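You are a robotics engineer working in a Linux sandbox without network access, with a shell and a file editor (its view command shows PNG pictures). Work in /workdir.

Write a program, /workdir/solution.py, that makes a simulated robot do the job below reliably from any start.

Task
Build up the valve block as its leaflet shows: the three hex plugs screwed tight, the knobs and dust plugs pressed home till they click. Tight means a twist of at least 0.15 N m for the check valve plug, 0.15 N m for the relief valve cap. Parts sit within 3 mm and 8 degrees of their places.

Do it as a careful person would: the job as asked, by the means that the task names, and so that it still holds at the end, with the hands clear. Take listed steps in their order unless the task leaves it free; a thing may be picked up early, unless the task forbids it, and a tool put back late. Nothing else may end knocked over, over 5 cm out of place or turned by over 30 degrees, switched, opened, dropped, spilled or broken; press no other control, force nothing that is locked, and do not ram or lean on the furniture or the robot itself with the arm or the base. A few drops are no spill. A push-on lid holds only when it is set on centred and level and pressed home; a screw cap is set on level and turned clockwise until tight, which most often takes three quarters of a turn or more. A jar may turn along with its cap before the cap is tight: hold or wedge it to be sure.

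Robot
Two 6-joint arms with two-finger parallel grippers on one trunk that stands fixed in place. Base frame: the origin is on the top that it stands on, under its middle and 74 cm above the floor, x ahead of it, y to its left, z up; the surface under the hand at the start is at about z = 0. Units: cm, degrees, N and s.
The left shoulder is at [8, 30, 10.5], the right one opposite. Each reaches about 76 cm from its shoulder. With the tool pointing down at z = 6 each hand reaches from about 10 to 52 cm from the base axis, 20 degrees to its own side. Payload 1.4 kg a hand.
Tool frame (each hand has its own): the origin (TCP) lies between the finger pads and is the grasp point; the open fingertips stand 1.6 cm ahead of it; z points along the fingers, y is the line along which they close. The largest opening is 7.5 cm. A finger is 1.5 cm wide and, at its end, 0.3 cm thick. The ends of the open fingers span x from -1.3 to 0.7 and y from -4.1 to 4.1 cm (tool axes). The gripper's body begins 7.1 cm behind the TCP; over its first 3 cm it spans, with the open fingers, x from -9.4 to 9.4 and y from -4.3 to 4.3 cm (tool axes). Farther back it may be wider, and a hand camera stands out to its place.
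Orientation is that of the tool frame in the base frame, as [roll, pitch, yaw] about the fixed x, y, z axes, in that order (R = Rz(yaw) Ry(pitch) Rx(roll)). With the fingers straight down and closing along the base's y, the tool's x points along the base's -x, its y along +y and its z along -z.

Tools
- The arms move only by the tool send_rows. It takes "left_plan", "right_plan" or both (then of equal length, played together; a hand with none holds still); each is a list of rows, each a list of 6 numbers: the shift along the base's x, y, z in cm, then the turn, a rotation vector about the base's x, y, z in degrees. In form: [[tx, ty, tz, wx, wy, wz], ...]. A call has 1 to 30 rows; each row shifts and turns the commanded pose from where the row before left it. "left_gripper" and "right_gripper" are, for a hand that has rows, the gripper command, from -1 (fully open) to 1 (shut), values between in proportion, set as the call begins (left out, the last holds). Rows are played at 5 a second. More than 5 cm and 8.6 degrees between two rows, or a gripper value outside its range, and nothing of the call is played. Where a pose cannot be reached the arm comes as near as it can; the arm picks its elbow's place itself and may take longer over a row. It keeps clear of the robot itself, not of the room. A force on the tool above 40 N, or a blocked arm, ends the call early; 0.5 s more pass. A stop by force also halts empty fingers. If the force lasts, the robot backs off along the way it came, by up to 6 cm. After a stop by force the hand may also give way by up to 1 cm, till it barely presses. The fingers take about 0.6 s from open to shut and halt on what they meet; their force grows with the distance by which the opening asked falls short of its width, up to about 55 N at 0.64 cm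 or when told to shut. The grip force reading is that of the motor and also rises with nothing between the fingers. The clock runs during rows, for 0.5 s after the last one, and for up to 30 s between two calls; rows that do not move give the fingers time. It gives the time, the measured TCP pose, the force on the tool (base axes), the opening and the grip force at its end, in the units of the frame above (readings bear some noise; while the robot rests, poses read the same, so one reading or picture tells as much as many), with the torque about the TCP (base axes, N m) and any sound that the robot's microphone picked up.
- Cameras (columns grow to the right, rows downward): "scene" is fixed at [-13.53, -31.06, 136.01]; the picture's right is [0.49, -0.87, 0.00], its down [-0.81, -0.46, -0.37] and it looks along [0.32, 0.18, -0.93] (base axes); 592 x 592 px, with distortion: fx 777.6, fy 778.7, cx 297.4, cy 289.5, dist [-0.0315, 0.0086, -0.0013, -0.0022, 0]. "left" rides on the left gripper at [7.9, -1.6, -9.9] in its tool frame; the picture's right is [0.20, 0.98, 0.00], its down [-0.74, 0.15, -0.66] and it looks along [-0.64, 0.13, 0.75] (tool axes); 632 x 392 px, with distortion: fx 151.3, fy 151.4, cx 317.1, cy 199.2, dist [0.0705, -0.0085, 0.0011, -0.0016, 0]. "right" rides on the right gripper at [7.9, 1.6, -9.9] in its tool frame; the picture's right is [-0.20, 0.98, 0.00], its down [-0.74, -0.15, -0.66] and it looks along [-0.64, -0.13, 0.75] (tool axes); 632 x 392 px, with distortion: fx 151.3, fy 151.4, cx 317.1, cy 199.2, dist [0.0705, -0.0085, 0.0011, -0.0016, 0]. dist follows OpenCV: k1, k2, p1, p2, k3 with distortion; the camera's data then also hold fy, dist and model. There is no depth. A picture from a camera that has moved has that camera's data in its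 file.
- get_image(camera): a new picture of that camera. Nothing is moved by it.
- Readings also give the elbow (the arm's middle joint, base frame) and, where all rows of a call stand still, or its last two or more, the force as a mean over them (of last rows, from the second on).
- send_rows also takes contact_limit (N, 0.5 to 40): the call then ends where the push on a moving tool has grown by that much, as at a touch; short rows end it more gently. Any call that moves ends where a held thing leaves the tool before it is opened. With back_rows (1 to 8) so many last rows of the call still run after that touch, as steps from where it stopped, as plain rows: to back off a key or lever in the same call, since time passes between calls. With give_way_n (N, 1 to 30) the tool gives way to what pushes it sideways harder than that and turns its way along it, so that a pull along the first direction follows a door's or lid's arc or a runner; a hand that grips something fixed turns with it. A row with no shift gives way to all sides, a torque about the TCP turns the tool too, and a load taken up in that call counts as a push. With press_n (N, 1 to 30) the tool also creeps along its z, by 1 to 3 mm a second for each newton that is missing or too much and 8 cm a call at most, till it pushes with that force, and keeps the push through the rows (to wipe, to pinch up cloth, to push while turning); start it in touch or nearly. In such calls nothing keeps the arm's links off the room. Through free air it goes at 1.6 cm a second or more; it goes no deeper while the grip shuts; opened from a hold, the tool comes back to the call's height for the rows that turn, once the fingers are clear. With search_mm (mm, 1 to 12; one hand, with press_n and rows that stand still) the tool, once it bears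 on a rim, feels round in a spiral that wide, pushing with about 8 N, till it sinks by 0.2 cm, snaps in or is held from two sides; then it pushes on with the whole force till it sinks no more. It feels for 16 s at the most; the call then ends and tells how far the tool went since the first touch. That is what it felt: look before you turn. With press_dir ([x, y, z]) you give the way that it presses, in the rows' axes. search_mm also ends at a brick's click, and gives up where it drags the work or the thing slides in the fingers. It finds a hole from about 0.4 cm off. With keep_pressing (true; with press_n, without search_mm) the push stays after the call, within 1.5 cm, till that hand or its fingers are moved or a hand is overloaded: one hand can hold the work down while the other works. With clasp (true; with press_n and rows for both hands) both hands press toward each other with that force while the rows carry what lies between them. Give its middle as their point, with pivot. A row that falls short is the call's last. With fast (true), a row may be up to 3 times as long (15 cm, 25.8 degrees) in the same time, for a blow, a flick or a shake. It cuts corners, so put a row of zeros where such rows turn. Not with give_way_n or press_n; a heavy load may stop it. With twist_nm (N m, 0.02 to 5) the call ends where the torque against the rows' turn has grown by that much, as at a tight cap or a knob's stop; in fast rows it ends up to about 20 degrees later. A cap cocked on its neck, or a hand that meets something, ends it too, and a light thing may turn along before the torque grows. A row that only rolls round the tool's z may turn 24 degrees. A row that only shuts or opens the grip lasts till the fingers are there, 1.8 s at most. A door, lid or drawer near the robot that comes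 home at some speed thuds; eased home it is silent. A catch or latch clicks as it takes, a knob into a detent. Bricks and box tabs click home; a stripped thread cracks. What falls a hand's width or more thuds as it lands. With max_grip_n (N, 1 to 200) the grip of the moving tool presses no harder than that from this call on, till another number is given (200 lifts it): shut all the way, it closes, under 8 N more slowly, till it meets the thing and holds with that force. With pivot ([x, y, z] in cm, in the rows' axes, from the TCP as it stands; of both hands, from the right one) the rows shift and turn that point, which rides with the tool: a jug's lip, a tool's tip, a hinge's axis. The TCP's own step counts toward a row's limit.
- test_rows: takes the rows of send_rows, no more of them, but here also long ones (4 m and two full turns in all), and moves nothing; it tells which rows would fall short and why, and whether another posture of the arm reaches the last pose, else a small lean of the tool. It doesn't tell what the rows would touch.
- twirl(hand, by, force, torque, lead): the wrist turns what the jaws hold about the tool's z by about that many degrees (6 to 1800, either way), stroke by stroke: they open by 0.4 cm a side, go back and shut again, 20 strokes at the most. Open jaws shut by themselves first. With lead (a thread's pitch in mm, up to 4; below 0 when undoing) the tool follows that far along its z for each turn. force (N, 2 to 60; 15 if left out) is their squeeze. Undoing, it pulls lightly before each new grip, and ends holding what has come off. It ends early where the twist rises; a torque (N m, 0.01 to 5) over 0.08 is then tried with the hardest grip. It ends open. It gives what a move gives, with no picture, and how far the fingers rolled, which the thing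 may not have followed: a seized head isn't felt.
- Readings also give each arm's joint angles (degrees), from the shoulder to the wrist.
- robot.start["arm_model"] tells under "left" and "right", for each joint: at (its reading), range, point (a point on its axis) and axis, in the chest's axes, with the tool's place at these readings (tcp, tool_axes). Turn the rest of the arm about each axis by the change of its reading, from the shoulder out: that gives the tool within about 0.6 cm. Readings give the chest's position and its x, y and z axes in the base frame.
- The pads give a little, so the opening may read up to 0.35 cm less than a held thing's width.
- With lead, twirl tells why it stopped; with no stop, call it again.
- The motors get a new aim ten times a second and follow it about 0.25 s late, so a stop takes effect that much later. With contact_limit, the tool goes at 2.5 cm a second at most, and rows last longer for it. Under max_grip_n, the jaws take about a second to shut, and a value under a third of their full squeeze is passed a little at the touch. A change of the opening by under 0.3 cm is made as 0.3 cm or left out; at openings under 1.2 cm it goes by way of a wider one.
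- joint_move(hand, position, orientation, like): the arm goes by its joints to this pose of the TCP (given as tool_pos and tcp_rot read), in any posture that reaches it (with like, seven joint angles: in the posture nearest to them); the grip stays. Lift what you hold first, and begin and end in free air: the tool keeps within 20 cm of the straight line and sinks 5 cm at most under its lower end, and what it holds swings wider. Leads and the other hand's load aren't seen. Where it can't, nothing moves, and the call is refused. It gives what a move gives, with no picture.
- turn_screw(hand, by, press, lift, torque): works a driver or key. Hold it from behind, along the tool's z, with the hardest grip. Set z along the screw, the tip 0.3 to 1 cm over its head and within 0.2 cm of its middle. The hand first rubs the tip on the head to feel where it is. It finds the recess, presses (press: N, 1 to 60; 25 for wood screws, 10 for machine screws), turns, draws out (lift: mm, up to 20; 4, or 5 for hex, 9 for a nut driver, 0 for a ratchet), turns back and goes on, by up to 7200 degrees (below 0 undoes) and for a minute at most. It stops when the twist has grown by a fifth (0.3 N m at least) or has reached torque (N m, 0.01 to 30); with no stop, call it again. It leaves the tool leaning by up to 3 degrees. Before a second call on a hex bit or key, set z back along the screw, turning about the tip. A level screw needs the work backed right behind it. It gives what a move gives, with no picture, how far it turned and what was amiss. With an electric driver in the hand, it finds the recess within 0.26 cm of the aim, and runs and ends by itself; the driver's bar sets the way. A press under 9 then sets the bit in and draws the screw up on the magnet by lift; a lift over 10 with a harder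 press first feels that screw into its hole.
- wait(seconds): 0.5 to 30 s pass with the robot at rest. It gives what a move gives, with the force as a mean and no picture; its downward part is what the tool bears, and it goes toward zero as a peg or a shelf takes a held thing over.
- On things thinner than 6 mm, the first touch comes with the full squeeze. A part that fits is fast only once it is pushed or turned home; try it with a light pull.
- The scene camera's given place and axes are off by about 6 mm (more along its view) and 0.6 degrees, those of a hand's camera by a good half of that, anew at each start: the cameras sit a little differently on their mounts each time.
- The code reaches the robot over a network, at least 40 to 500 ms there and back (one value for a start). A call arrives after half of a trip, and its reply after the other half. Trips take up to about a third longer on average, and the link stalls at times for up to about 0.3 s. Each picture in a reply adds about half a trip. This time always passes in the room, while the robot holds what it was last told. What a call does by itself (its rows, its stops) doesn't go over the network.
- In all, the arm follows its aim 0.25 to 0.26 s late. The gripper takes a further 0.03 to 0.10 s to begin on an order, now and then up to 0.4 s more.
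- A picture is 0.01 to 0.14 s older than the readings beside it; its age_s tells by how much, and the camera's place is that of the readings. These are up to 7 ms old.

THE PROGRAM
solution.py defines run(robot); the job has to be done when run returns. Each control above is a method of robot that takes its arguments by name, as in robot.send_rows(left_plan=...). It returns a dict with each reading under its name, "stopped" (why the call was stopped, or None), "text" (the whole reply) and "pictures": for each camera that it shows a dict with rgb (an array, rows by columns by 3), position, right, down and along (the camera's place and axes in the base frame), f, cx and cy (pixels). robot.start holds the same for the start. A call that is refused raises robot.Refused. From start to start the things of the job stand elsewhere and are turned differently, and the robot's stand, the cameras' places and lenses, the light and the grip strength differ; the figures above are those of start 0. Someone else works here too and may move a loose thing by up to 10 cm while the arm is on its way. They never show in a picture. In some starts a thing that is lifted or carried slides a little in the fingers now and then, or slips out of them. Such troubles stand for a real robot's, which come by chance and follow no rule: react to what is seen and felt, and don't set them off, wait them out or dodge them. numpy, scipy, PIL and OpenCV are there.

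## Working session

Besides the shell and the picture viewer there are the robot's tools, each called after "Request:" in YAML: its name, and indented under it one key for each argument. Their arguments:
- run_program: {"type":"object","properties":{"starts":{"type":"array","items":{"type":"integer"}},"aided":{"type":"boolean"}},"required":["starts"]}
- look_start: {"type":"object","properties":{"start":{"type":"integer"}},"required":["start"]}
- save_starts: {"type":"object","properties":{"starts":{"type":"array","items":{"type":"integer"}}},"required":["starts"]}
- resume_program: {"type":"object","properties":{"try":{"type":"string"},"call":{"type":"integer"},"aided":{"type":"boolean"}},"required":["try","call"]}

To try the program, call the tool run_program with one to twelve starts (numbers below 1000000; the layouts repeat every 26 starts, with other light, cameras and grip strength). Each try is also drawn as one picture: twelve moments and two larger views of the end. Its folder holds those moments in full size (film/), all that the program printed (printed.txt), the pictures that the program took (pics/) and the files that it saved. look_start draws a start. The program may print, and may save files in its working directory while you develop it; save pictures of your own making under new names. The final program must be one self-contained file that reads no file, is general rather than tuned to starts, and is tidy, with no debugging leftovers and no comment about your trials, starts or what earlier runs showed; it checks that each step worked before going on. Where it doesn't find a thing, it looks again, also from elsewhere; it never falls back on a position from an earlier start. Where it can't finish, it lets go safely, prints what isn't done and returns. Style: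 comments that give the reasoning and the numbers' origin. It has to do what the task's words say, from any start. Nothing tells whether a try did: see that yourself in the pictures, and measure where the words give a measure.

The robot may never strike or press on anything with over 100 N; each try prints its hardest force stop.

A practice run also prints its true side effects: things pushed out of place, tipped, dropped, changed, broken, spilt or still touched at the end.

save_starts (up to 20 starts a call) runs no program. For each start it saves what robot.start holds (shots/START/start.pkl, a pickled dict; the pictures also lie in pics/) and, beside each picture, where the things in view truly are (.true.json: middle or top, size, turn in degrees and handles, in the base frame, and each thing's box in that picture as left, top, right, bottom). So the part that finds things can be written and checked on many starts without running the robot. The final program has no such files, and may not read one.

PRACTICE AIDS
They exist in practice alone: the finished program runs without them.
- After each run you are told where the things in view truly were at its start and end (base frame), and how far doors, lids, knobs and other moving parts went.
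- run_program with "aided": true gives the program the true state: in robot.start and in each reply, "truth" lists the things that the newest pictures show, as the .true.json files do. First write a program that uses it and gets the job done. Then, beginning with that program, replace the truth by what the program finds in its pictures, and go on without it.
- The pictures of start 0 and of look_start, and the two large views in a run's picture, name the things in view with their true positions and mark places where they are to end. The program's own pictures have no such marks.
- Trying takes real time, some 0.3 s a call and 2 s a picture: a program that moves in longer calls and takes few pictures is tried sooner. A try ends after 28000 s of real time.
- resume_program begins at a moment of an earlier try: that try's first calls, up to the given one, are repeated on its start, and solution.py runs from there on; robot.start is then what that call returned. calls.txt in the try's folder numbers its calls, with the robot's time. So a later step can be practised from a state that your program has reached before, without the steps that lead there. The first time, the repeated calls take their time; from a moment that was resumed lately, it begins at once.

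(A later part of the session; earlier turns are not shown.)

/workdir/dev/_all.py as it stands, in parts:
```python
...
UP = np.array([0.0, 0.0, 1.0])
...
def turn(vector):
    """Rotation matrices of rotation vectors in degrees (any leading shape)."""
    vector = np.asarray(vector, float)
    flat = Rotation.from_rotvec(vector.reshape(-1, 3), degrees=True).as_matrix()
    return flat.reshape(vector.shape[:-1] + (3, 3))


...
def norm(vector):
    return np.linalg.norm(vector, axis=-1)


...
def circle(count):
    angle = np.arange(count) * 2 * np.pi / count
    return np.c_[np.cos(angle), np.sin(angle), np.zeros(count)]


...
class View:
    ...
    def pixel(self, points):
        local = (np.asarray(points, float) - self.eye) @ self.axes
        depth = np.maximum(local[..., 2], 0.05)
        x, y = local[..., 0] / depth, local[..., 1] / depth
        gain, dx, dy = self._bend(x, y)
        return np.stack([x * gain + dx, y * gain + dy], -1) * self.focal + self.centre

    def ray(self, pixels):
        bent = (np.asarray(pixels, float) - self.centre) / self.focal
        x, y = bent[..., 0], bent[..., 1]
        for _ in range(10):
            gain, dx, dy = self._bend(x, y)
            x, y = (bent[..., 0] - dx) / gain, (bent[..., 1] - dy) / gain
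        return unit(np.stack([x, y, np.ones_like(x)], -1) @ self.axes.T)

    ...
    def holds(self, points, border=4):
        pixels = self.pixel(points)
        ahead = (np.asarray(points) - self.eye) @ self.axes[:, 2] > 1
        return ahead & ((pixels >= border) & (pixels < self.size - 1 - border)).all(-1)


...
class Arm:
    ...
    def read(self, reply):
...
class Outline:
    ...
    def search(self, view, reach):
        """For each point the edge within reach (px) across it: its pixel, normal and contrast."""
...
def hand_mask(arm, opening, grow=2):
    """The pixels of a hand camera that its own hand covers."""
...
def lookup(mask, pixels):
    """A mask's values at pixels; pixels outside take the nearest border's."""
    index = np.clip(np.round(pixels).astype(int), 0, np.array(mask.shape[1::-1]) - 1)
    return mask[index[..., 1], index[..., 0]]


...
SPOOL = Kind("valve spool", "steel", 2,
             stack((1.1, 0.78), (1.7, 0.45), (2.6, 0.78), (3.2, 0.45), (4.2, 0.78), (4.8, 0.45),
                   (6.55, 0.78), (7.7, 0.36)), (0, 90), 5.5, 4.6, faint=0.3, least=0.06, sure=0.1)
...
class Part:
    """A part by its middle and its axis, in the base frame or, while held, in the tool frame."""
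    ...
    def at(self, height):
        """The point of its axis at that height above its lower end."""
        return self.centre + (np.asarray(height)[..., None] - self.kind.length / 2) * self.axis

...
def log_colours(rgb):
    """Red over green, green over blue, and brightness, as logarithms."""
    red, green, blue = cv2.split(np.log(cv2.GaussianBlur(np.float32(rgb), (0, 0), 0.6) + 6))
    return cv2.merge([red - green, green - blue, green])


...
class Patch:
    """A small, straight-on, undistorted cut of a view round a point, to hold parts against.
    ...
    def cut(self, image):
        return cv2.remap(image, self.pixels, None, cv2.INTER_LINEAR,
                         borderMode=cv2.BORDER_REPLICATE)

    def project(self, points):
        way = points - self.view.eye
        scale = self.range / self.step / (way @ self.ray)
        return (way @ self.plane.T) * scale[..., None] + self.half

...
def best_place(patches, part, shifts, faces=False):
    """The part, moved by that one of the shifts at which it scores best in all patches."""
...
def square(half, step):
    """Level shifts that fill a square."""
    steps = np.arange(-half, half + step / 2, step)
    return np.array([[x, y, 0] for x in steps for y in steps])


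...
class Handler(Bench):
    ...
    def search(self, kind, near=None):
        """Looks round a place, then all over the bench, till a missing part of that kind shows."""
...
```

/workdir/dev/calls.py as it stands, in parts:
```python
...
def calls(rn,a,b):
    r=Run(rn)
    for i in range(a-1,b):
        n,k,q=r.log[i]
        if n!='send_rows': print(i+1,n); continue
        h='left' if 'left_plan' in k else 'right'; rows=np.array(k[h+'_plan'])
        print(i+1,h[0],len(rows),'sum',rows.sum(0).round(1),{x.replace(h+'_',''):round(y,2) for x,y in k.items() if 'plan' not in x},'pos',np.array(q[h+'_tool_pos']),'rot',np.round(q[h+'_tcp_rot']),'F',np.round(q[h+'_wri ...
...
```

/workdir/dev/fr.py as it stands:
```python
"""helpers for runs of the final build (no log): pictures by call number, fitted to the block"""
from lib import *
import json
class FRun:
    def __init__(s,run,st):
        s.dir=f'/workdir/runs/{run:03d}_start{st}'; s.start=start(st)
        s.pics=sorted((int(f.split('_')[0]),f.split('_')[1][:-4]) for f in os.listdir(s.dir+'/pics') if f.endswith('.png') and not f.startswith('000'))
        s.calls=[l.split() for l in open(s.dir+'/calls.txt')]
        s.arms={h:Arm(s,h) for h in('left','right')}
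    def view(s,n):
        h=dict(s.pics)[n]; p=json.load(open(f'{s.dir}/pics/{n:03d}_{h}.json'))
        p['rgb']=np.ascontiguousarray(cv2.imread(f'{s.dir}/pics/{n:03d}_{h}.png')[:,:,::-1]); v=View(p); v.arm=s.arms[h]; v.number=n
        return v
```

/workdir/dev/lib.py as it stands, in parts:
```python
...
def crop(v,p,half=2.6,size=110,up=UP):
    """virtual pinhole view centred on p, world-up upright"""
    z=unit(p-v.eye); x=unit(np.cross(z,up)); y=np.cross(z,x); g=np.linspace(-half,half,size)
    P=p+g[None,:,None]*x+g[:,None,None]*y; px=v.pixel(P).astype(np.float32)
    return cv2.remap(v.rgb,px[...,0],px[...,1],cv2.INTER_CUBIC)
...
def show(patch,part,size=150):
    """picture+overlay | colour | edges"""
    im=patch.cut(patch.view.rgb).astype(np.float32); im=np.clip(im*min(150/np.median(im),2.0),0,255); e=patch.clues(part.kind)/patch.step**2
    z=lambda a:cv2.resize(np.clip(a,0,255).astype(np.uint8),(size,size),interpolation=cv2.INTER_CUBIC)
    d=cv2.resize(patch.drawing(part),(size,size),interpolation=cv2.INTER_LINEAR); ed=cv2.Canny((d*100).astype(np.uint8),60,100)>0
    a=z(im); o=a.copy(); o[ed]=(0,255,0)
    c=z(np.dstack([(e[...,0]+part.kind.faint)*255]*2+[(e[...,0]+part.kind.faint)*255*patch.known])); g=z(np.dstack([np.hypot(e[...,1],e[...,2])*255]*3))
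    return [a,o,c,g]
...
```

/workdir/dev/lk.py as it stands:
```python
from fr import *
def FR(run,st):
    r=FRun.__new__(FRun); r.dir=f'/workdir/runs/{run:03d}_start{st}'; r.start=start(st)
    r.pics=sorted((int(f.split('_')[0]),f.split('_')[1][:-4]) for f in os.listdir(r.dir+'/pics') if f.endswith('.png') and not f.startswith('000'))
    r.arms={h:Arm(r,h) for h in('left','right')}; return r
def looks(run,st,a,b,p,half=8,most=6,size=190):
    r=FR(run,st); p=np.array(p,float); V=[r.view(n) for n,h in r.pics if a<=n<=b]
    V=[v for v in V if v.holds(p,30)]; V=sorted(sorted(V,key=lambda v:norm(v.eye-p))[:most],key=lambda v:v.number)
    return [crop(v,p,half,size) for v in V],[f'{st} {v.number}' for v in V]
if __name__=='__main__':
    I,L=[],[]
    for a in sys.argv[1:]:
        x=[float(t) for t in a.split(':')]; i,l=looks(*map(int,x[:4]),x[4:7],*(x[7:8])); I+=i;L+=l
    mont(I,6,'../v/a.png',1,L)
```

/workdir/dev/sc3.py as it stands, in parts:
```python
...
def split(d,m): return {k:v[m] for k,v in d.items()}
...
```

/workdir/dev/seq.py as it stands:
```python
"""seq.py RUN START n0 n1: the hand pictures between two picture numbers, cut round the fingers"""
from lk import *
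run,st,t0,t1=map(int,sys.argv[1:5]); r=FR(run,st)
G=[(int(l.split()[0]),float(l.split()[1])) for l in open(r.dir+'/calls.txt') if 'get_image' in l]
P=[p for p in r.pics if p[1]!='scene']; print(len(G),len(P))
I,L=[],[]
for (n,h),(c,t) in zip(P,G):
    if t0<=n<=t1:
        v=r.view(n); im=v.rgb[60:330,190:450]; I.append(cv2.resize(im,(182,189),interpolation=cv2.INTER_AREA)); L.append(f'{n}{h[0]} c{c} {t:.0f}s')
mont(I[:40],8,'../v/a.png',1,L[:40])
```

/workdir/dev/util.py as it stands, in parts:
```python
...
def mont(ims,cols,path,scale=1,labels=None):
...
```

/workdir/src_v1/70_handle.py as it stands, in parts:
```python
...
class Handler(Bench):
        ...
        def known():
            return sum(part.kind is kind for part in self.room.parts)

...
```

```bash
cd /workdir; sed -n 329,460p src/55_find.py; cd dev; grep -h "look <valve spool" ../runs/03[5-8]_*/notes.txt ../runs/04[01]_*/notes.txt | sed 's/.*t\([0-9]*\) g\([0-9.-]*\) m\([0-9.-]*\)> shift \(.*\) truth-belief \(.*\) tilt.*/\1 \3 \4 \5/' | awk '{print}' | head -5; grep -H "valve spool" ../runs/03[5-8]_*/notes.txt ../runs/04[01]_*/notes.txt | grep " take " | head -3 | cut -c1-250
```

```text
        return None

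    def in_hand(self, arm, view):
        """The held part as the hand's own camera shows it.

        Between the pads it cannot be off to the side. Its height was felt, so a shift across
        the line of sight is more likely a level one.
        """
        held, kind, axes = arm.load, arm.load.kind, arm.pose()[1]
        patch = Patch(arm.in_tool(view), held.centre, np.hypot(kind.length / 2, kind.radius), 0.08)
        patch.known *= 1 - patch.cut(np.float32(hand_mask(arm, arm.width, 1)))
        way = unit((axes @ np.cross(patch.ray, [0, 1, 0]) * [8, 8, 1]) @ axes * [1, 0, 1])
        shifts = (square(0.7, 0.03) @ axes if kind in RINGS
                  else np.outer(np.linspace(-0.7, 0.7, 71), way))
        return best_place([patch], held, shifts)

    def sticks_out(self, view, kind, bore, radius):
        """Whether a part's colour shows round a bore's opening, and not only down in it."""
        for patch in self.patches([view], bore, TOP, kind.colour, 1.5):
            rim = bore + (radius + 0.05) * circle(20)
            outside = patch.known * (1 - patch.shrunk(patch.paint(patch.canvas(), rim, 100)))
            return (patch.cut(colour_map(view, kind.colour)) * outside > 0.55).sum() > 9
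        return False

    def seeds(self, view):
        """Spots (colour, place, level) at which the view shows something of a part's size."""
        # Grey parts would merge with the block and the leaflet where they show next to them.
        rays = view.ray(np.stack(np.meshgrid(*(np.arange(0.5, size, 2) for size in view.size)), -1))
        grey = np.any([meets_box(view.eye, rays, np.inf, middle, axes, half + 0.25)
                       for middle, axes, half in self.room.leaflets + self.room.body()], axis=0)
        grey = cv2.resize(np.uint8(grey), view.size, interpolation=cv2.INTER_NEAREST)
        for colour in ("red", "blue", "green", "yellow", "black", "steel"):
            mask = np.uint8((colour_map(view, colour) > 0.55)
                            & (view.hidden + grey * (colour in GREYS) == 0))
            _, _, stats, centres = cv2.connectedComponentsWithStats(mask)
            for area, pixel in zip(stats[1:, cv2.CC_STAT_AREA], centres[1:]):
                if not 8 <= area < 4000:
                    continue
                rays = view.ray(pixel + np.array([[0, 0], [1, 0], [0, 1]]))
                solid = norm(np.cross(rays[1] - rays[0], rays[2] - rays[0]))
                for level in (0.0, FOOT_HALF[2], TRAY_TOP):
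                    spot = view.ground(pixel, level + 1.1)
                    size = area * solid * norm(spot - view.eye) ** 2
                    if (0.35 < size < 18 and norm(spot - view.eye) < 36 and spot[0] > -2
                            and level in self.room.level(spot + 1.3 * circle(6))
                            and not self.off_limits(spot)
                            and not self.room.unclear(view, spot[None], level, colour in GREYS)[0]):
                        yield colour, spot, level

    def off_limits(self, spot):
        return any(box_distance(spot * [1, 1, 0], *box) < 0
                   for box in self.room.kit[:1] + self.room.leaflets)

    def explained(self, view, colour, spot):
        """Whether a sure find of that colour lies on the view's ray through a spot."""
        ray = unit(spot - view.eye)
        known = [part for part in map(best_of, self.finds) if part.match > part.kind.sure]
        for part in known + self.room.fitted:
            aside = norm(np.cross(part.balls()[:, :3] - view.eye, ray)).min()
            if alike(part.kind.colour, colour) and aside < part.kind.radius + 0.2:
                return True
        return False

    def wanted(self):
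        """The kinds that may lie about. Spools and O-rings leave their trays only by accident."""
        return [kind for kind in KINDS if self.loose[kind] > sum(
            part.kind is kind and part.perched and not self.blanks_at(part)
            for part in self.room.parts)]

    def discover(self, views):
        """Adds the things that the views show and the list does not hold yet."""
        wanted, tried = self.wanted(), []
        for view in views:
            for colour, spot, level in self.seeds(view):
                kinds = [kind for kind in wanted if alike(kind.colour, colour)]
                if kinds and not self.explained(view, colour, spot) and not any(
                        norm(spot - entry[2]) < 0.7 and alike(colour, entry[1]) for entry in tried):
                    tried.append((view, colour, spot, self.identify(views, spot, level, kinds)))
        tried = [entry for entry in tried if entry[3]]
        tried.sort(key=lambda entry: -best_of(entry[3]).gain * best_of(entry[3]).match)
        for view, colour, spot, find in tried:
            if not self.explained(view, colour, spot):
                near = [other for other in self.finds if best_of(find).clashes(best_of(other))]
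                if near:  # another reading of what lies there
                    near[0].update({**find, **near[0]})
                else:
                    self.finds.append(find)
        self.share_out()

    def look_on_block(self, views, kind):
        """Tries a kind all over the block's top, with all that belongs there blanked out.

        The block's own edges score up to 0.4 in several views, and more in a single one.
        """
        block = self.room.block
        for view in views:
            self.room.blank_out(view, view.hidden, self.room.tall())
        finds = [self.identify(views, block.point([x, y, 0]), TOP, [kind], bare=True)
                 for x in np.linspace(-3.8, 3.8, 5) for y in np.linspace(-10.4, 10.4, 12)]
        finds = [find for find in finds
                 if find and find[kind].gain > 0.6 and len(find[kind].views) > 1]
        if finds:
            self.finds.append(max(finds, key=lambda find: find[kind].gain))
            self.share_out()
        return bool(finds)

    def look_in_trays(self, views, thorough):
        """Spools stand in a hole of their tray, and O-rings hang on its pegs.

        After a thorough look, a spool counts as there even unseen: it is too tall to overlook.
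        """
        places = [(SPOOL, SPOOL_HOLE, 0.6)] + [(kind, peg, 2.6) for peg in PEGS for kind in RINGS]
        for (middle, axes, _), (kind, place, foot) in product(self.room.trays, places):
            part = Part(kind, middle + axes @ place + (foot + kind.length / 2) * UP)
            if any(norm(part.centre - spot) < 2.5 for spot in self.emptied + [
                    find[kind].centre for find in self.finds if kind in find]):
                continue
            found = self.on_perch(views, part) if kind in self.wanted() else part
            if found.match > max(kind.least, 0.15):
                part = found
            elif kind is SPOOL and thorough:
                part.gain, part.match, part.perched = 0.15, 0.15, True
            if part.match:
                self.finds.append({kind: part})
        self.share_out()
0 0.22 [0.05 0.   0.  ] [-0.11  0.09  0.05]
0 0.07 [ 0.05 -0.11  0.  ] [ 0.1  -0.16  0.05]
0 0.15 [0.   0.11 0.  ] [ 0.06 -0.22  0.05]
0 0.23 [ 0.   -0.11  0.  ] [-0.05  0.05  0.05]
0 0.26 [0.   0.16 0.  ] [ 0.2  -0.15  0.05]
../runs/035_start235/notes.txt:[807 p123 1657s]   take grip(left tilt 0 op 2.9 direct True askew False risk 0.0 left 0 q [ 0. 21. 92. 67. 90.  0.]) <valve spool [40.01 30.61  4.45] t0 g1.7 m0.24> pic122 -> None | pic123 w 1.52 truth-belief(tool) [ 0.
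../runs/035_start235/notes.txt:[834 p126 1703s]   !! take Dropped the valve spool has left the fingers
../runs/035_start235/notes.txt:[849 p128 1727s]   take grip(right tilt 12 op 2.9 direct True askew False risk 0.0 left 0 q [17. 16. 99. 55. 95. 26.]) <valve spool [ 38.14 -19.18   4.45] t0 g1.5 m0.19> pic127 -> None | pic128 w 1.5 truth-belief(tool) 
```

```bash
cd /workdir/dev; export OMP_NUM_THREADS=1; cat > tp.py <<'E'
from lk import *
def tcp(r,n):
    v=r.view(n); a=v.arm
    R=v.axes.T@a.nominal_axes if hasattr(a,'nominal_axes') else None
    return v,a
r=FR(42,327); v=r.view(831); print([k for k in vars(v.arm)]); print(v.axes, v.arm.nominal_eye)
E
python tp.py; grep -n "nominal" ../src/*.py | head
```

```text
['robot', 'hand', 'side', 'used', 'rest', 'limits', 'points', 'spindles', 'crosses', 'rest_point', 'rest_axes', 'base', 'home', 'offsets', 'shift', 'local', 'mount', 'motors', 'load', 'held_width', 'heard', 'orders', 'snags', 'reply', 'width', 'force', 'read_axes', 'raw', 'command', 'leads', 'lens', 'given_axes', 'nominal_eye']
[[ 0.18  0.56  0.81]
 [ 0.98 -0.05 -0.18]
 [-0.06  0.83 -0.56]] [ 7.9  -1.62 -9.91]
../src/20_arm.py:81:        self.mount = np.zeros(6)  # the camera's shift and turn off its nominal mount
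../src/20_arm.py:93:        self.nominal_eye = np.array([7.9, -1.62 * self.side, -9.91])
../src/20_arm.py:227:        eye = self.nominal_eye + self.given_axes @ mount[:3]
../src/20_arm.py:240:        local.eye = self.nominal_eye + self.given_axes @ mount[:3]
../src/70_handle.py:238:        eyes = points + 2.5 * UP + axes @ arm.nominal_eye
```

```bash
cd /workdir/dev; export OMP_NUM_THREADS=1; cat > tp.py <<'E'
from lk import *
def tcp(r,n):
    v=r.view(n); a=v.arm
    R=v.axes@a.given_axes.T
    return v.eye-R@a.nominal_eye,R
if __name__=='__main__':
    r=FR(int(sys.argv[1]),int(sys.argv[2]))
    for n in map(int,sys.argv[3:]):
        p,R=tcp(r,n); print(n,r.view(n).arm.hand,p.round(2),'z',R[:,2].round(2),'x',R[:,0].round(2))
E
python tp.py 42 327 814 823 831 839 846 854 868 884 914 925 927 933; python tp.py 42 325 764 773 898 906 878 915
python - <<'E'
import glob,re
import numpy as np
E=[];T=[]
for f in sorted(glob.glob('/workdir/runs/03[2-8]_*/notes.txt')+glob.glob('/workdir/runs/04[01]_*/notes.txt')):
    for l in open(f):
        if 'look <valve spool' in l and ' t0 ' in l:
            m=re.search(r'm([-\d.]+)> shift \[(.*?)\] truth-belief \[(.*?)\]',l)
            if m: E.append((f.split('/')[-2],float(m[1]),np.array(m[2].split(),float),np.array(m[3].split(),float)))
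        if ' take ' in l and '<valve spool' in l and 'truth-belief(tool)' in l and ' t0 ' in l:
            m=re.search(r'grip\((\w+) tilt (\d+).* w ([\d.]+) truth-belief\(tool\) \[(.*?)\] tilt (\d+)',l)
            if m: T.append((f.split('/')[-2],m[1],int(m[2]),float(m[3]),np.array(m[4].split(),float),int(m[5])))
print(len(E)); e=np.array([np.linalg.norm(x[3][:2]) for x in E]); print(np.percentile(e,[50,75,90,95,100]))
for x in E:
    if np.linalg.norm(x[3][:2])>0.6: print(x)
print('match',np.percentile([x[1] for x in E],[0,5,25,50,75]))
E
grep -H "!! .*valve spool" ../runs/03[2-8]_*/notes.txt ../runs/040_*/notes.txt | sed 's/..\/runs\///; s/notes.txt//' | cut -c1-150 | grep -v "no way" | head -30
```

```text
814 left [39.04 15.57  9.88] z [ 0.25 -0.1  -0.96] x [-0.9   0.34 -0.27]
823 left [38.94 15.39 10.03] z [ 0.25 -0.11 -0.96] x [-0.89  0.36 -0.27]
831 left [39.28 15.32  8.23] z [ 0.24 -0.1  -0.96] x [-0.9   0.35 -0.26]
839 right [ 39.74 -36.59   9.33] z [ 0.01 -0.03 -1.  ] x [-0.99  0.15 -0.01]
846 right [ 39.69 -36.36   7.93] z [-0.01 -0.03 -1.  ] x [-0.99  0.14  0.01]
854 right [29.26 -6.9  13.54] z [ 0.02 -0.02 -1.  ] x [-0.62 -0.78 -0.  ]
868 left [39.   15.46 10.15] z [ 0.43 -0.16 -0.89] x [-0.82  0.33 -0.46]
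884 left [39.29 15.39  8.91] z [ 0.44 -0.17 -0.88] x [-0.82  0.32 -0.47]
914 left [35.98 17.22 11.4 ] z [ 0.44 -0.17 -0.88] x [-0.82  0.32 -0.47]
925 left [36.5  17.5  11.24] z [ 0.44 -0.16 -0.89] x [-0.82  0.32 -0.46]
927 left [36.42 17.23 10.38] z [ 0.44 -0.17 -0.88] x [-0.82  0.32 -0.47]
933 left [ 27.28 -14.3   14.93] z [ 0.22 -0.41 -0.88] x [-0.43  0.78 -0.47]
764 right [37.29  7.1  10.39] z [ 0.31  0.35 -0.88] x [-0.63 -0.62 -0.47]
773 right [37.88  7.    8.66] z [ 0.3   0.34 -0.89] x [-0.64 -0.62 -0.45]
898 right [ 39.69 -47.24   9.47] z [ 0.06 -0.04 -1.  ] x [-0.81  0.58 -0.07]
906 right [ 39.8  -46.91   7.99] z [ 0.05 -0.04 -1.  ] x [-0.82  0.57 -0.06]
878 left [ 30.29 -15.13  13.61] z [-0.38 -0.61 -0.7 ] x [-0.31 -0.63  0.71]
915 right [ 28.52 -23.35  13.93] z [ 0.06  0.   -1.  ] x [-0.97 -0.25 -0.06]
123
[0.15       0.19580121 0.26138004 0.30301221 1.27914034]
('038_start273', 0.11, array([0.53, 0.59, 0.  ]), array([-0.81, -0.99,  0.05]))
match [0.03  0.082 0.19  0.22  0.25 ]
035_start235/:[834 p126 1703s]   !! take Dropped the valve spool has left the fingers
035_start244/:[826 p113 1778s]   !! plan_rest Trouble there is no place for the valve spool
035_start244/:[826 p113 1778s]   !! plan_rest Trouble there is no place for the valve spool
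035_start244/:[826 p113 1778s]   !! plan_rest Trouble there is no place for the valve spool
035_start244/:[826 p113 1778s]   !! plan_rest Trouble there is no place for the valve spool
035_start244/:[826 p113 1778s]   !! plan_rest Trouble there is no place for the valve spool
035_start244/:[826 p113 1778s]   !! plan_rest Trouble there is no place for the valve spool
035_start244/:[826 p113 1778s]   !! plan_rest Trouble there is no place for the valve spool
035_start244/:[826 p113 1778s]   !! plan_rest Trouble there is no place for the valve spool
035_start244/:[826 p113 1778s]   !! plan_rest Trouble there is no place for the valve spool
035_start244/:[826 p113 1778s]   !! plan_rest Trouble there is no place for the valve spool
038_start273/:[784 p109 1828s]   !! take Trouble the fingers shut to 0.0 cm, which is no valve spool
038_start273/:[816 p114 1908s]   !! take Trouble the fingers shut to 0.0 cm, which is no valve spool
038_start286/:[898 p125 1820s]   !! take Dropped the valve spool has left the fingers
040_start316/:[170 p43 309s]   !! travel Dropped the valve spool has left the fingers
040_start316/:[329 p100 734s]   !! fetch Trouble no valve spool could be taken
040_start316/:[376 p121 898s]   !! fetch Trouble no valve spool could be taken
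040_start316/:[426 p143 1073s]   !! fetch Trouble no valve spool could be taken
040_start316/:[510 p182 1352s]   !! fetch Trouble no valve spool could be taken
040_start316/:[561 p204 1529s]   !! fetch Trouble no valve spool could be taken
040_start316/:[609 p225 1816s]   !! fetch Trouble no valve spool could be taken
040_start316/:[697 p266 2103s]   !! fetch Trouble no valve spool could be taken
040_start316/:[750 p289 2289s]   !! fetch Trouble no valve spool could be taken
040_start316/:[805 p313 2475s]   !! fetch Trouble no valve spool could be taken
040_start316/:[888 p351 2734s]   !! fetch Trouble no valve spool could be taken
040_start316/:[888 p351 2734s] !! FAILED no valve spool could be taken
040_start317/:[145 p42 354s]   !! travel Dropped the valve spool has left the fingers
```

```bash
cd /workdir/dev; export OMP_NUM_THREADS=1; python - <<'E'
from lk import *
r=FR(42,330); G=[(int(l.split()[0]),float(l.split()[1])) for l in open(r.dir+'/calls.txt') if 'get_image' in l]
print([(n,int(t)) for (n,h),(c,t) in zip(r.pics,G) if 1750<t<2450][::6])
E
python seq.py 42 330 735 960
```

```text
[(777, 1757), (881, 1980), (946, 2105), (962, 2145), (981, 2186), (994, 2220), (1007, 2251), (1054, 2371)]
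192 192
```

View /workdir/v/a.png

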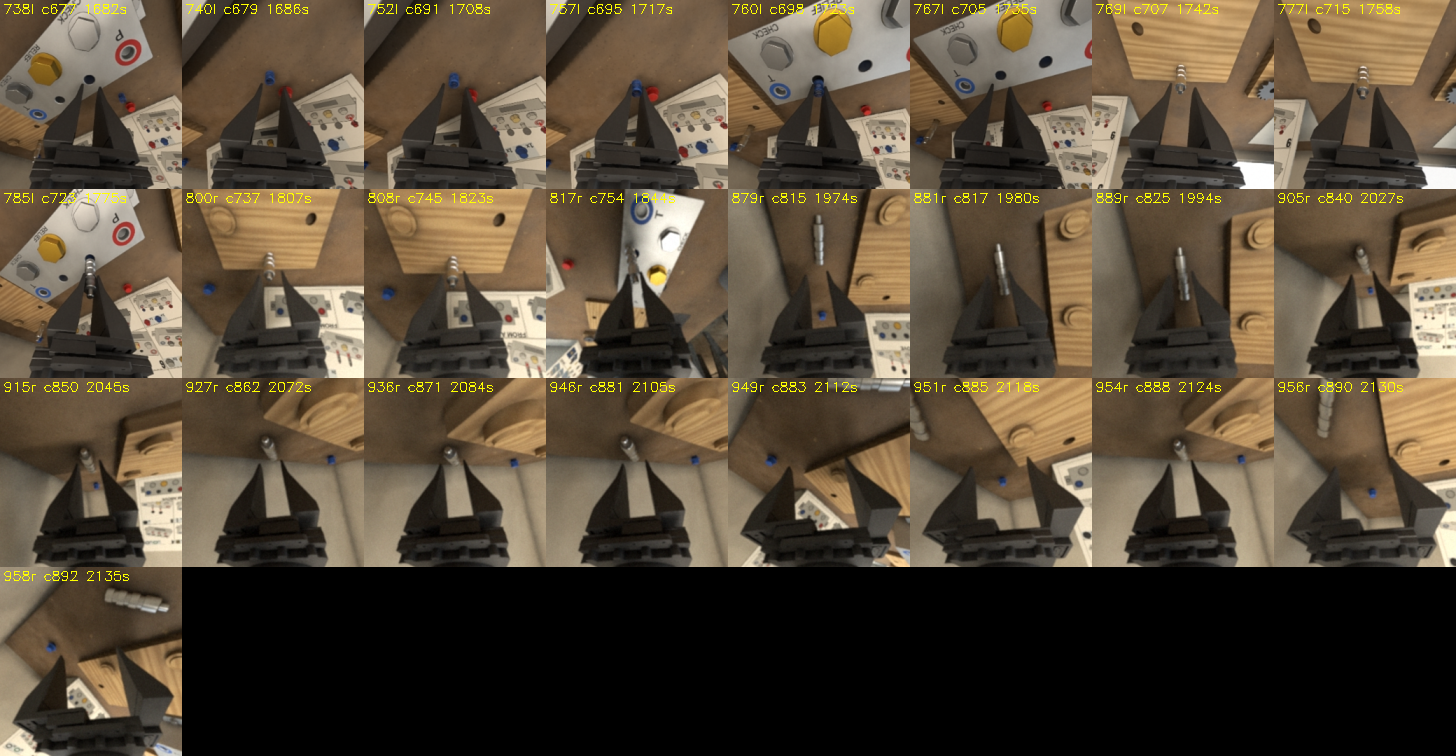

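```bash
cd /workdir/dev; export OMP_NUM_THREADS=1; python tp.py 42 330 808 817 879 881 905 927 949 951 956 958; grep -n "def look_at" -A48 ../src/60_look.py | cut -d- -f2-; grep -n "def furnish" -A22 ../src/60_look.py | cut -d- -f2-; grep -n "def shut" -A22 ../src/20_arm.py | cut -d- -f2-; grep -h "recheck.*valve spool.*t90" ../runs/04[01]_*/notes.txt | cut -c1-170 | head -30
```

```text
808 right [ 39.75 -26.74   7.73] z [-0.02  0.02 -1.  ] x [-0.97 -0.24  0.02]
817 right [28.8  -3.35 14.16] z [-0.02  0.01 -1.  ] x [ 0.39 -0.92 -0.02]
879 right [ 29.38 -42.13   8.69] z [ 0.01  0.03 -1.  ] x [-0.97 -0.24 -0.01]
881 right [ 28.31 -41.96   4.33] z [-0.52 -0.04 -0.85] x [-0.85 -0.07  0.52]
905 right [ 25.27 -40.26   4.84] z [ 0.57  0.01 -0.82] x [-0.82 -0.06 -0.57]
927 right [ 25.49 -40.81   4.22] z [ 0.53 -0.42 -0.74] x [-0.6   0.43 -0.67]
949 right [ 33.67 -37.67   6.51] z [ 0.35 -0.05 -0.94] x [-0.38 -0.92 -0.09]
951 right [ 34.24 -36.19   6.55] z [ 0.35 -0.04 -0.94] x [-0.92  0.2  -0.35]
956 right [ 32.34 -38.97   6.87] z [ 0.17 -0.02 -0.99] x [-0.98  0.03 -0.17]
958 right [ 31.36 -39.22   8.31] z [ 0.42 -0.14 -0.9 ] x [-0.31 -0.95 -0.  ]
227:    def look_at(self, part, unlike=()):
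        """A near view of a part from a free posture, if possible from another side than these.

        A knob's hole may be anywhere round it, and shows up to 72 degrees off the line of sight.
        """
        level, grey = self.room.level(part.centre), part.kind.colour in GREYS
        probes = part.centre + np.vstack([np.zeros(3), part.kind.radius * circle(6)])
        earlier = unit(np.reshape([view.eye for view in unlike], (-1, 3)) - part.centre)
        sides = unit(np.vstack([circle(24) + rise * UP for rise in (0.3, -0.1, -0.6)]))
        sides, options = sides[(sides @ earlier.T < 0.3).all(1)], []
        for arm in self.able:
            hidden = hand_mask(arm, WIDE, 6)
            for joints in self.lookouts(arm, part.centre[:2] - 14, part.centre[:2] + 14, 300,
                                        (4.5 if part.kind is KNOB else level + 5, 14)):
                view = self.preview(arm, joints, hidden)
                way = view.eye - part.centre
                if view.holds(probes, 25).all():
                    clear = 1 - self.room.unclear(view, probes, level, grey).mean()
                    fresh = norm(unit(way) - earlier).min(initial=0.8)
                    if part.kind is KNOB:
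                        fresh = (sides @ unit(way) > 0.3).sum() / 10
                    options.append((clear ** 3 * (0.3 + fresh) / max(norm(way), 15), arm, joints))
        if not options:
            raise Trouble(f"there is no view of the {part.kind.name}")
        return self.view_from(*max(options, key=lambda option: option[0])[1:])
58:    def furnish(self, view):
        view.hidden = hand_mask(view.arm, view.opening)
        bulks = [[column[4 * (arm is view.arm):] for column in arm.bulk()] for arm in self.arms]
        mast = [np.outer([0, 4, 8, 12, 16, 20], UP), np.array([5.6, 5.6, 3.5, 3.5, 3.5, 3.5])]
        view.bulk = [np.concatenate(column) for column in zip(mast, *bulks)]
        return view

    def lookouts(self, arm, low, high, count=500, heights=(12, 16)):
        """Random postures in free air, with the TCP over that part of the bench."""
        random = self.room.random
        points = np.c_[random.uniform(low, high, (count, 2)), random.uniform(*heights, count)]
        outward = bearing(points - arm.base)
        axes = turn(outward[:, None] * UP) @ turn(random.uniform(0, 30, (count, 1)) * [0, -1, 0])
        axes = axes @ aimed(random.uniform(-105, 105, count), 0, random.uniform(-8, 8, count))
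        joints, reached = arm.solve(points, axes)
        joints = joints[reached]
        return joints[self.room.clearance(arm, joints, WIDE) > 1.5] if len(joints) else joints

    def sight(self, view, reaches=(4, 2.5, 1.5), spread=(0.15, 0.4)):
        """Fits a hand's view to the block, and learns from it. None if the block is not seen."""
        fitted, agree, share = self.block.fit(view, view.hidden, reaches, spread)
        if agree < 60 or share < 0.5:
            return None
277:    def shut(self, squeeze, opening=0.0):
        self.orders = dict(max_grip_n=squeeze)
        self.hold(7, opening)

    def let_go(self, opening):
        """Opens the fingers. Rubber would spring out of a firm grip, so that is eased first."""
        eased = self.load is not None and self.load.kind in RINGS
        self.load = None
        if eased:
            self.shut(2)
        self.hold(4, opening)
        self.orders = dict(max_grip_n=200)  # lifts the limit, but only once the fingers are off

    def rows_through(self, commands):
        """Rows that lead from the commanded pose through these commanded joint angles."""
        points, axes = self.pose(np.vstack([self.command, commands]))
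        return np.c_[np.diff(points, axis=0), turn_of(axes[1:] @ transposed(axes[:-1]))]

    def follow(self, path, speed=20.0, rest=2, opening=None, free=True, **options):
        """Goes through these joint angles at up to that speed (cm/s).

        Each joint is commanded past its goal by its lead, the way it is going. A free move,
        which is to touch nothing, shows what the leads are in that posture. Tells whether the
[151 p44 367s]   recheck <valve spool [32.06 17.27  2.58] t90 g3.0 m0.31> pic44 -> <valve spool [32.06 17.27  2.58] t90 g3.0 m0.31> | truth-belief [ 0.04 -0.07  0.02] til
[155 p46 380s]   recheck <valve spool [32.06 17.27  2.58] t90 g3.0 m0.31> pic44 pic45 pic46 -> <valve spool [32.   17.19  2.58] t90 g2.7 m0.30> | truth-belief [0.1  0.01 
[157 p47 386s]   recheck <valve spool [32.   17.19  2.58] t90 g2.7 m0.30> pic47 -> <valve spool [32.08 17.23  2.58] t90 g2.8 m0.31> | truth-belief [ 0.02 -0.03  0.02] til
[99 p35 260s]   recheck <valve spool [25.94  2.75  7.28] t90 g4.0 m0.37> pic35 -> <valve spool [25.74  4.45  7.28] t90 g3.1 m0.24> | truth-belief [ 0.16 -1.65 -0.08] tilt
[102 p36 269s]   recheck <valve spool [25.74  4.45  7.28] t90 g3.1 m0.24> pic36 -> <valve spool [25.4   2.55  7.28] t90 g2.7 m0.30> | truth-belief [ 0.5   0.25 -0.08] til
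[104 p37 277s]   recheck <valve spool [25.4   2.55  7.28] t90 g2.7 m0.30> pic37 -> <valve spool [25.96  2.79  7.28] t90 g2.6 m0.23> | truth-belief [-0.06  0.01 -0.08] til
[121 p39 313s]   recheck <valve spool [15.   -8.19  0.95] t93 g2.0 m2.00> pic39 -> <valve spool [15.2  -9.15  0.78] t90 g2.0 m0.25> | truth-belief [ 0.1  -0.05  0.02] til
[131 p41 332s]   recheck <valve spool [15.1  -9.18  0.78] t90 g2.0 m0.25> pic41 -> <valve spool [15.24 -8.74  0.78] t90 g1.6 m0.23> | truth-belief [ 0.06 -0.46  0.02] til
[175 p59 467s]   recheck <valve spool [15.22 -9.64  0.78] t90 g1.6 m0.23> pic59 -> <valve spool [15.26 -9.2   0.78] t90 g1.4 m0.22> | truth-belief [ 0.04 -0.    0.02] til
[87 p32 197s]   recheck <valve spool [32.22  9.45  2.58] t90 g3.8 m0.36> pic32 -> <valve spool [31.74  9.89  2.58] t90 g2.6 m0.31> | truth-belief [ 0.66 -0.49  0.02] tilt
[137 p39 310s]   recheck <valve spool [ 22.69 -12.99   7.28] t90 g1.7 m0.31> pic39 -> <valve spool [ 22.69 -12.99   7.28] t90 g1.7 m0.31> | truth-belief [ 6.01  6.09 -2.7
[143 p41 331s]   recheck <valve spool [ 22.69 -12.99   7.28] t90 g1.7 m0.31> pic39 pic40 pic41 -> None | truth-belief [ 6.01  6.09 -2.78] tilt 0
[188 p59 487s]   recheck <valve spool [ 32.18 -14.14   0.78] t90 g0.7 m0.28> pic57 pic58 pic59 -> None | truth-belief [-3.48  7.24  3.72] tilt 0
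[482 p117 1145s]   recheck <valve spool [ 41.   -24.24   3.85] t0 g2.0 m2.00> pic117 -> <valve spool [ 40.   -23.78   0.78] t90 g3.9 m0.37> | truth-belief [ 0.1  -0.12  0
[484 p118 1148s]   recheck <valve spool [ 40.   -23.78   0.78] t90 g3.9 m0.37> pic118 -> <valve spool [ 40.   -23.82   0.78] t90 g3.2 m0.34> | truth-belief [ 0.1  -0.08  
[505 p120 1181s]   recheck <valve spool [ 41.   -22.24   0.88] t89 g2.0 m2.00> pic120 -> <valve spool [ 40.5  -22.54   0.78] t90 g1.9 m0.31> | truth-belief [0.3  0.34 0.0
```

```bash
cd /workdir/dev; export OMP_NUM_THREADS=1; python - <<'E'
from lk import *
I=[];L=[]
for st,n in [(330,777),(330,785),(330,808),(330,817),(325,773),(325,906),(325,915),(327,933)]:
    v=FR(42,st).view(n); I.append(cv2.resize(v.rgb[90:230,260:380],(300,350),interpolation=cv2.INTER_CUBIC)); L.append(f'{st} {n}')
mont(I,4,'../v/a.png',1,L)
E
sed -n 743,757p ../runs/042_start330/calls.txt; sed -n 712,724p ../runs/042_start330/calls.txt
```

```text
743 1818.9 s send_rows
744 1822.1 s send_rows
745 1822.7 s get_image
746 1825.0 s send_rows
747 1827.0 s send_rows
748 1828.7 s send_rows
749 1830.5 s send_rows
750 1833.8 s send_rows
751 1836.2 s send_rows
752 1841.3 s send_rows
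753 1843.2 s send_rows
754 1843.8 s get_image
755 1845.8 s send_rows
756 1847.8 s send_rows
757 1849.6 s send_rows
712 1752.0 s send_rows
713 1753.7 s send_rows
714 1757.0 s send_rows
715 1757.5 s get_image
716 1759.8 s send_rows
717 1761.6 s send_rows
718 1763.4 s send_rows
719 1766.6 s send_rows
720 1768.9 s send_rows
721 1772.6 s send_rows
722 1774.6 s send_rows
723 1775.1 s get_image
724 1776.9 s send_rows
```

View /workdir/v/a.png

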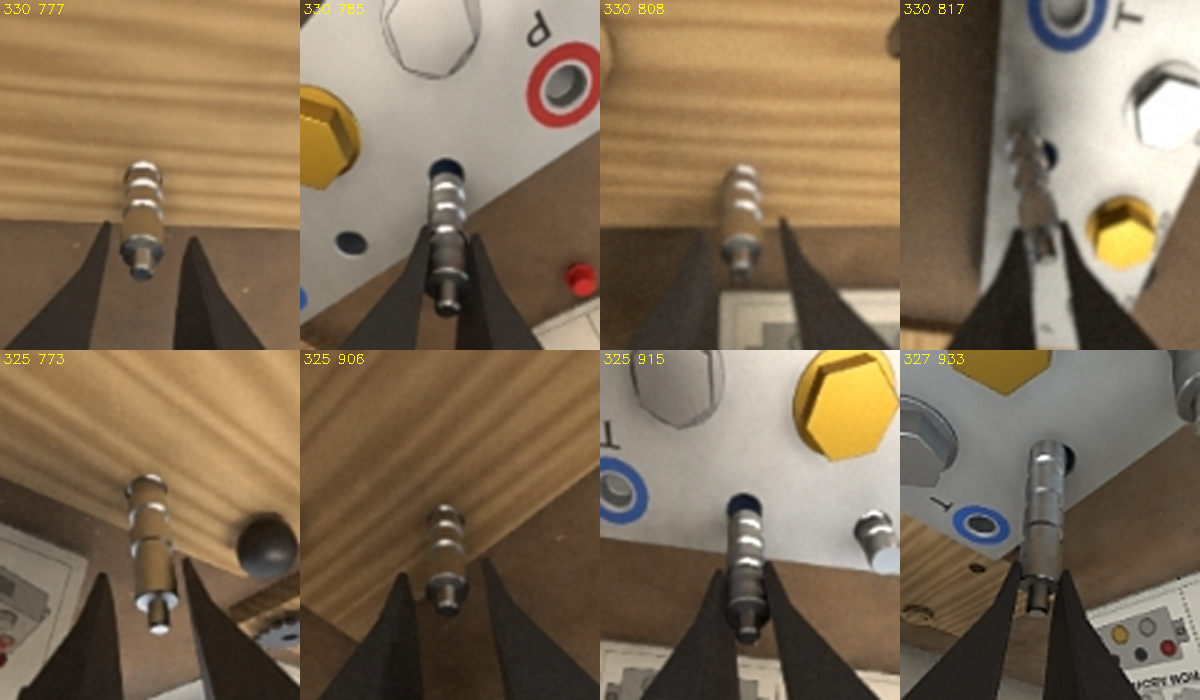

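```bash
cd /workdir/dev; export OMP_NUM_THREADS=1; cat > sense.py <<'E'
from lk import *
import glob
out=[]
# aided runs: true place known
for name in ['040_start317','041_start260','041_start270','040_start316']:
    try: r=Run(name)
    except Exception as e: print(name,e); continue
    for n,e in r.vd.items():
        if e.get('load') and e['load'][0]=='valve spool': continue
        for t in (e['truth'] or []):
            if t['name']=='valve spool' and 80<t['tilt']<100:
                c=np.array(t['centre']); v=r.view(n,False)
                if norm(v.eye-c)<30 and v.holds(c,25):
                    v.hidden=hand_mask(v.arm,v.opening); out.append((f'{name[9:]}/{n}',v,c,None))
for st,ns,spots in [(325,[784,786,797],[(33,-3,2.58)]),(325,[810,820,831,834,841,854,857,861,863,868],[(15,-2,.78)]),(330,list(range(879,1010)),[(27,-42,.78)])]:
    r=FR(42,st)
    for n,h in r.pics:
        if n in ns:
            v=r.view(n); v.hidden=np.zeros(v.rgb.shape[:2],np.uint8); v.arm.tint=None
            out.append((f'{st}/{n}',v,np.array(spots[0]),'rough'))
print(len(out))
ims=[];lab=[]
for tag,v,c,k in out:
    if v.holds(c,5): ims.append(crop(v,c,8 if k else 5,110)); lab.append(tag)
mont(ims,12,'../v/a.png',1,lab)
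E
python sense.py; grep -n "def colour_map" -A40 ../src/*.py | cut -d- -f3- | head -60
```

```text
76
../src/40_parts.py:187:def colour_map(view, colour):
    """How surely each pixel has that colour, from 0 to 1.

    Hues count from the bench's brown in the same camera, which takes out the colour cast.
    Against that brown, wood is 0.1 yellower and anything grey has 0.45 less of both ratios.
    """
    if "maps" not in view.cache:
        warm, sunny, light = cv2.split(log_colours(view.rgb) - np.float32([*view.arm.tint, 0]))

        def trimmed(hue, excess):
            """A blurred edge lies where a channel's excess, not its ratio, is down to half."""
            excess = np.maximum(excess, 0) * np.exp(light)
            return grown(hue, 5) * ramp(excess / (grown(excess, 5) + 1), 0.2, 0.6)

        yellow = trimmed(ramp(sunny - 0.8 * warm, 0.25, 0.55) * ramp(warm, -0.35, -0.2),
                         0.9 - np.exp(-sunny))
        maps = dict(red=trimmed(ramp(warm, 0.2, 0.5), np.exp(warm) - 1.05),
                    blue=trimmed(ramp(-sunny, 0.4, 0.65), np.exp(-sunny) - 1),
                    green=trimmed(np.minimum(ramp(-warm, 0.1, 0.35), ramp(sunny, -0.05, 0.1))
                                  * (1 - yellow), 1 - np.exp(warm)), yellow=yellow)
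        # The fringe of a blue or green part passes through grey.
        plain = 1 - grown(np.maximum(maps["blue"], maps["green"]), 7)
        pale = -warm - sunny
        sheen = np.clip(surroundings(pale + 2) - 2, -0.05, 0.14)
        grey = ramp(pale - 0.8 * sheen, 0.06, 0.28) * plain
        lighter = light - surroundings(light)
        dark = ramp(-lighter, 0.3, 0.8) * plain * ramp(pale, -0.3, -0.05)
        groove = cv2.morphologyEx(light, cv2.MORPH_BLACKHAT, np.ones((9, 9), np.uint8))
        groove = ramp(groove, 0.15, 0.5) * plain * ramp(pale, -0.3, -0.1)
        maps.update(black=np.maximum(grey * (1 - ramp(lighter, 0.1, 0.5)), dark),
                    rubber=np.maximum(groove, dark),
                    steel=grey * ramp(lighter, -0.8, -0.4),
                    pale=ramp(pale, 0.08, 0.25), wood=ramp(sunny, -0.02, 0.12))
        view.cache["maps"] = {name: np.uint8(255 * values) for name, values in maps.items()}
    return view.cache["maps"][colour] / np.float32(255)


def slopes(image):
    """Squared slopes of an image, over all its channels: with the angle doubled, and in size."""
    x, y = (np.atleast_3d(cv2.Sobel(image, cv2.CV_32F, *way, scale=1 / 8))
            for way in ((1, 0), (0, 1)))
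```

View /workdir/v/a.png

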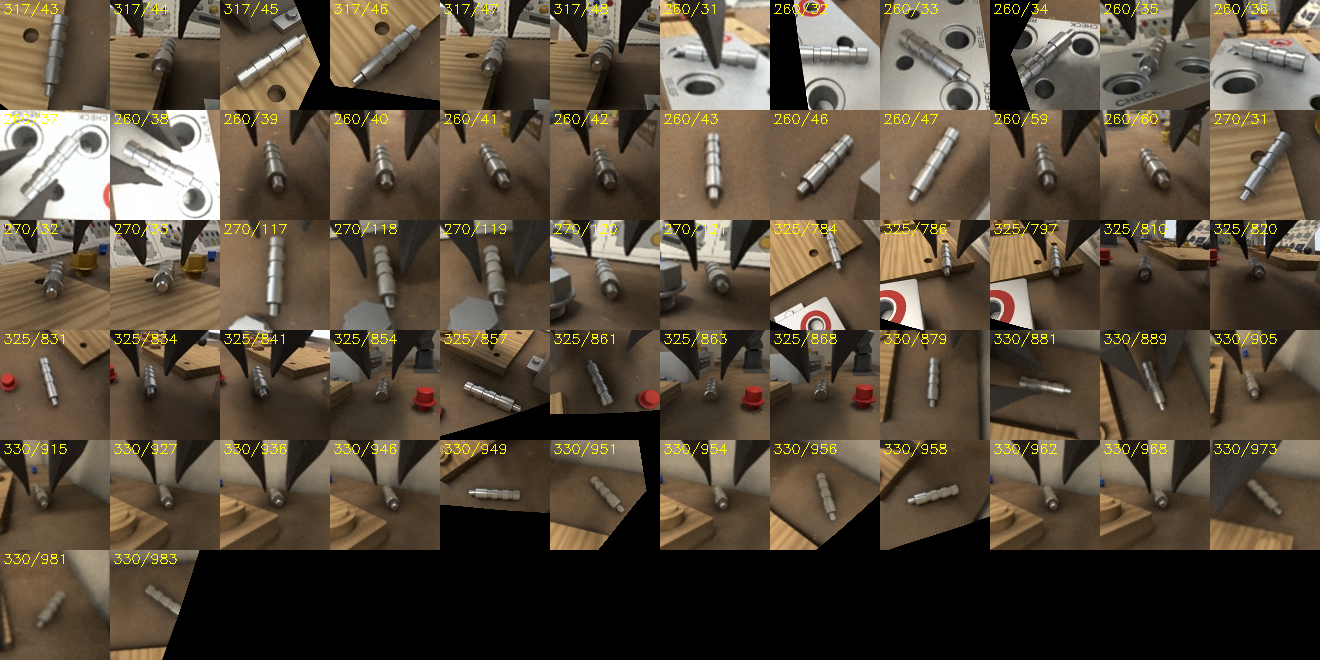

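```bash
cd /workdir/dev; export OMP_NUM_THREADS=1; cat > sense2.py <<'E'
exec(open('sense.py').read().split("print(len(out))")[0])
D=[]
rough={784:(33.3,-0.5),786:(33.3,-0.5)}
for tag,v,c,k in out:
    if not v.holds(c,5): continue
    if k:
        v.arm=type('A',(),{})(); px=v.pixel(c*[1,1,0]+9*circle(24)); v.arm.tint=np.median(lookup(log_colours(v.rgb),px),axis=0)[:2]; v.cache={}
    best=None
    for s in (np.zeros((1,3)) if not k else np.vstack([np.zeros(3),2.2*circle(6),4.4*circle(10)])):
        p=Patch(v,c+s,4.5,0.12,c[2]-0.78); p.known*=1-p.cut(np.float32(v.hidden>0)); p.over_top=np.float32(1)
        for a in circle(18):
            f=best_place([p],Part(SPOOL,c+s,a),square(1.2,0.15),True)
            if best is None or f.gain>best.gain: best=f
    for rep in range(2):
        p=Patch(v,best.centre,4.5,0.12,c[2]-0.78); p.known*=1-p.cut(np.float32(v.hidden>0)); p.over_top=np.ones_like(p.known)
        two=[max((best_place([p],Part(SPOOL,best.centre,turn(t*UP)@best.axis*sg),square(1.2,0.07),True) for t in range(-12,13,3)),key=lambda f:f.gain) for sg in (1,-1)]
        two.sort(key=lambda f:-f.gain); best=two[0]
    ang=np.degrees(np.arccos(abs(p.ray@best.axis)))
    im=show(p,best,120)[0]; q=p.project(best.at(7.3))*120/p.known.shape[0]; im=np.ascontiguousarray(im); cv2.circle(im,tuple(int(x) for x in q),3,(255,0,0),-1)
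    cv2.putText(im,f'{best.gain:.1f} {two[1].gain/best.gain:.2f} a{ang:.0f}',(2,116),0,0.42,(0,255,0))
    D.append((ang,im,tag))
D.sort(key=lambda d:-d[0])
mont([d[1] for d in D],11,'../v/a.png',1,[d[2] for d in D])
E
timeout 560 python sense2.py
```

```text
(no output)
```

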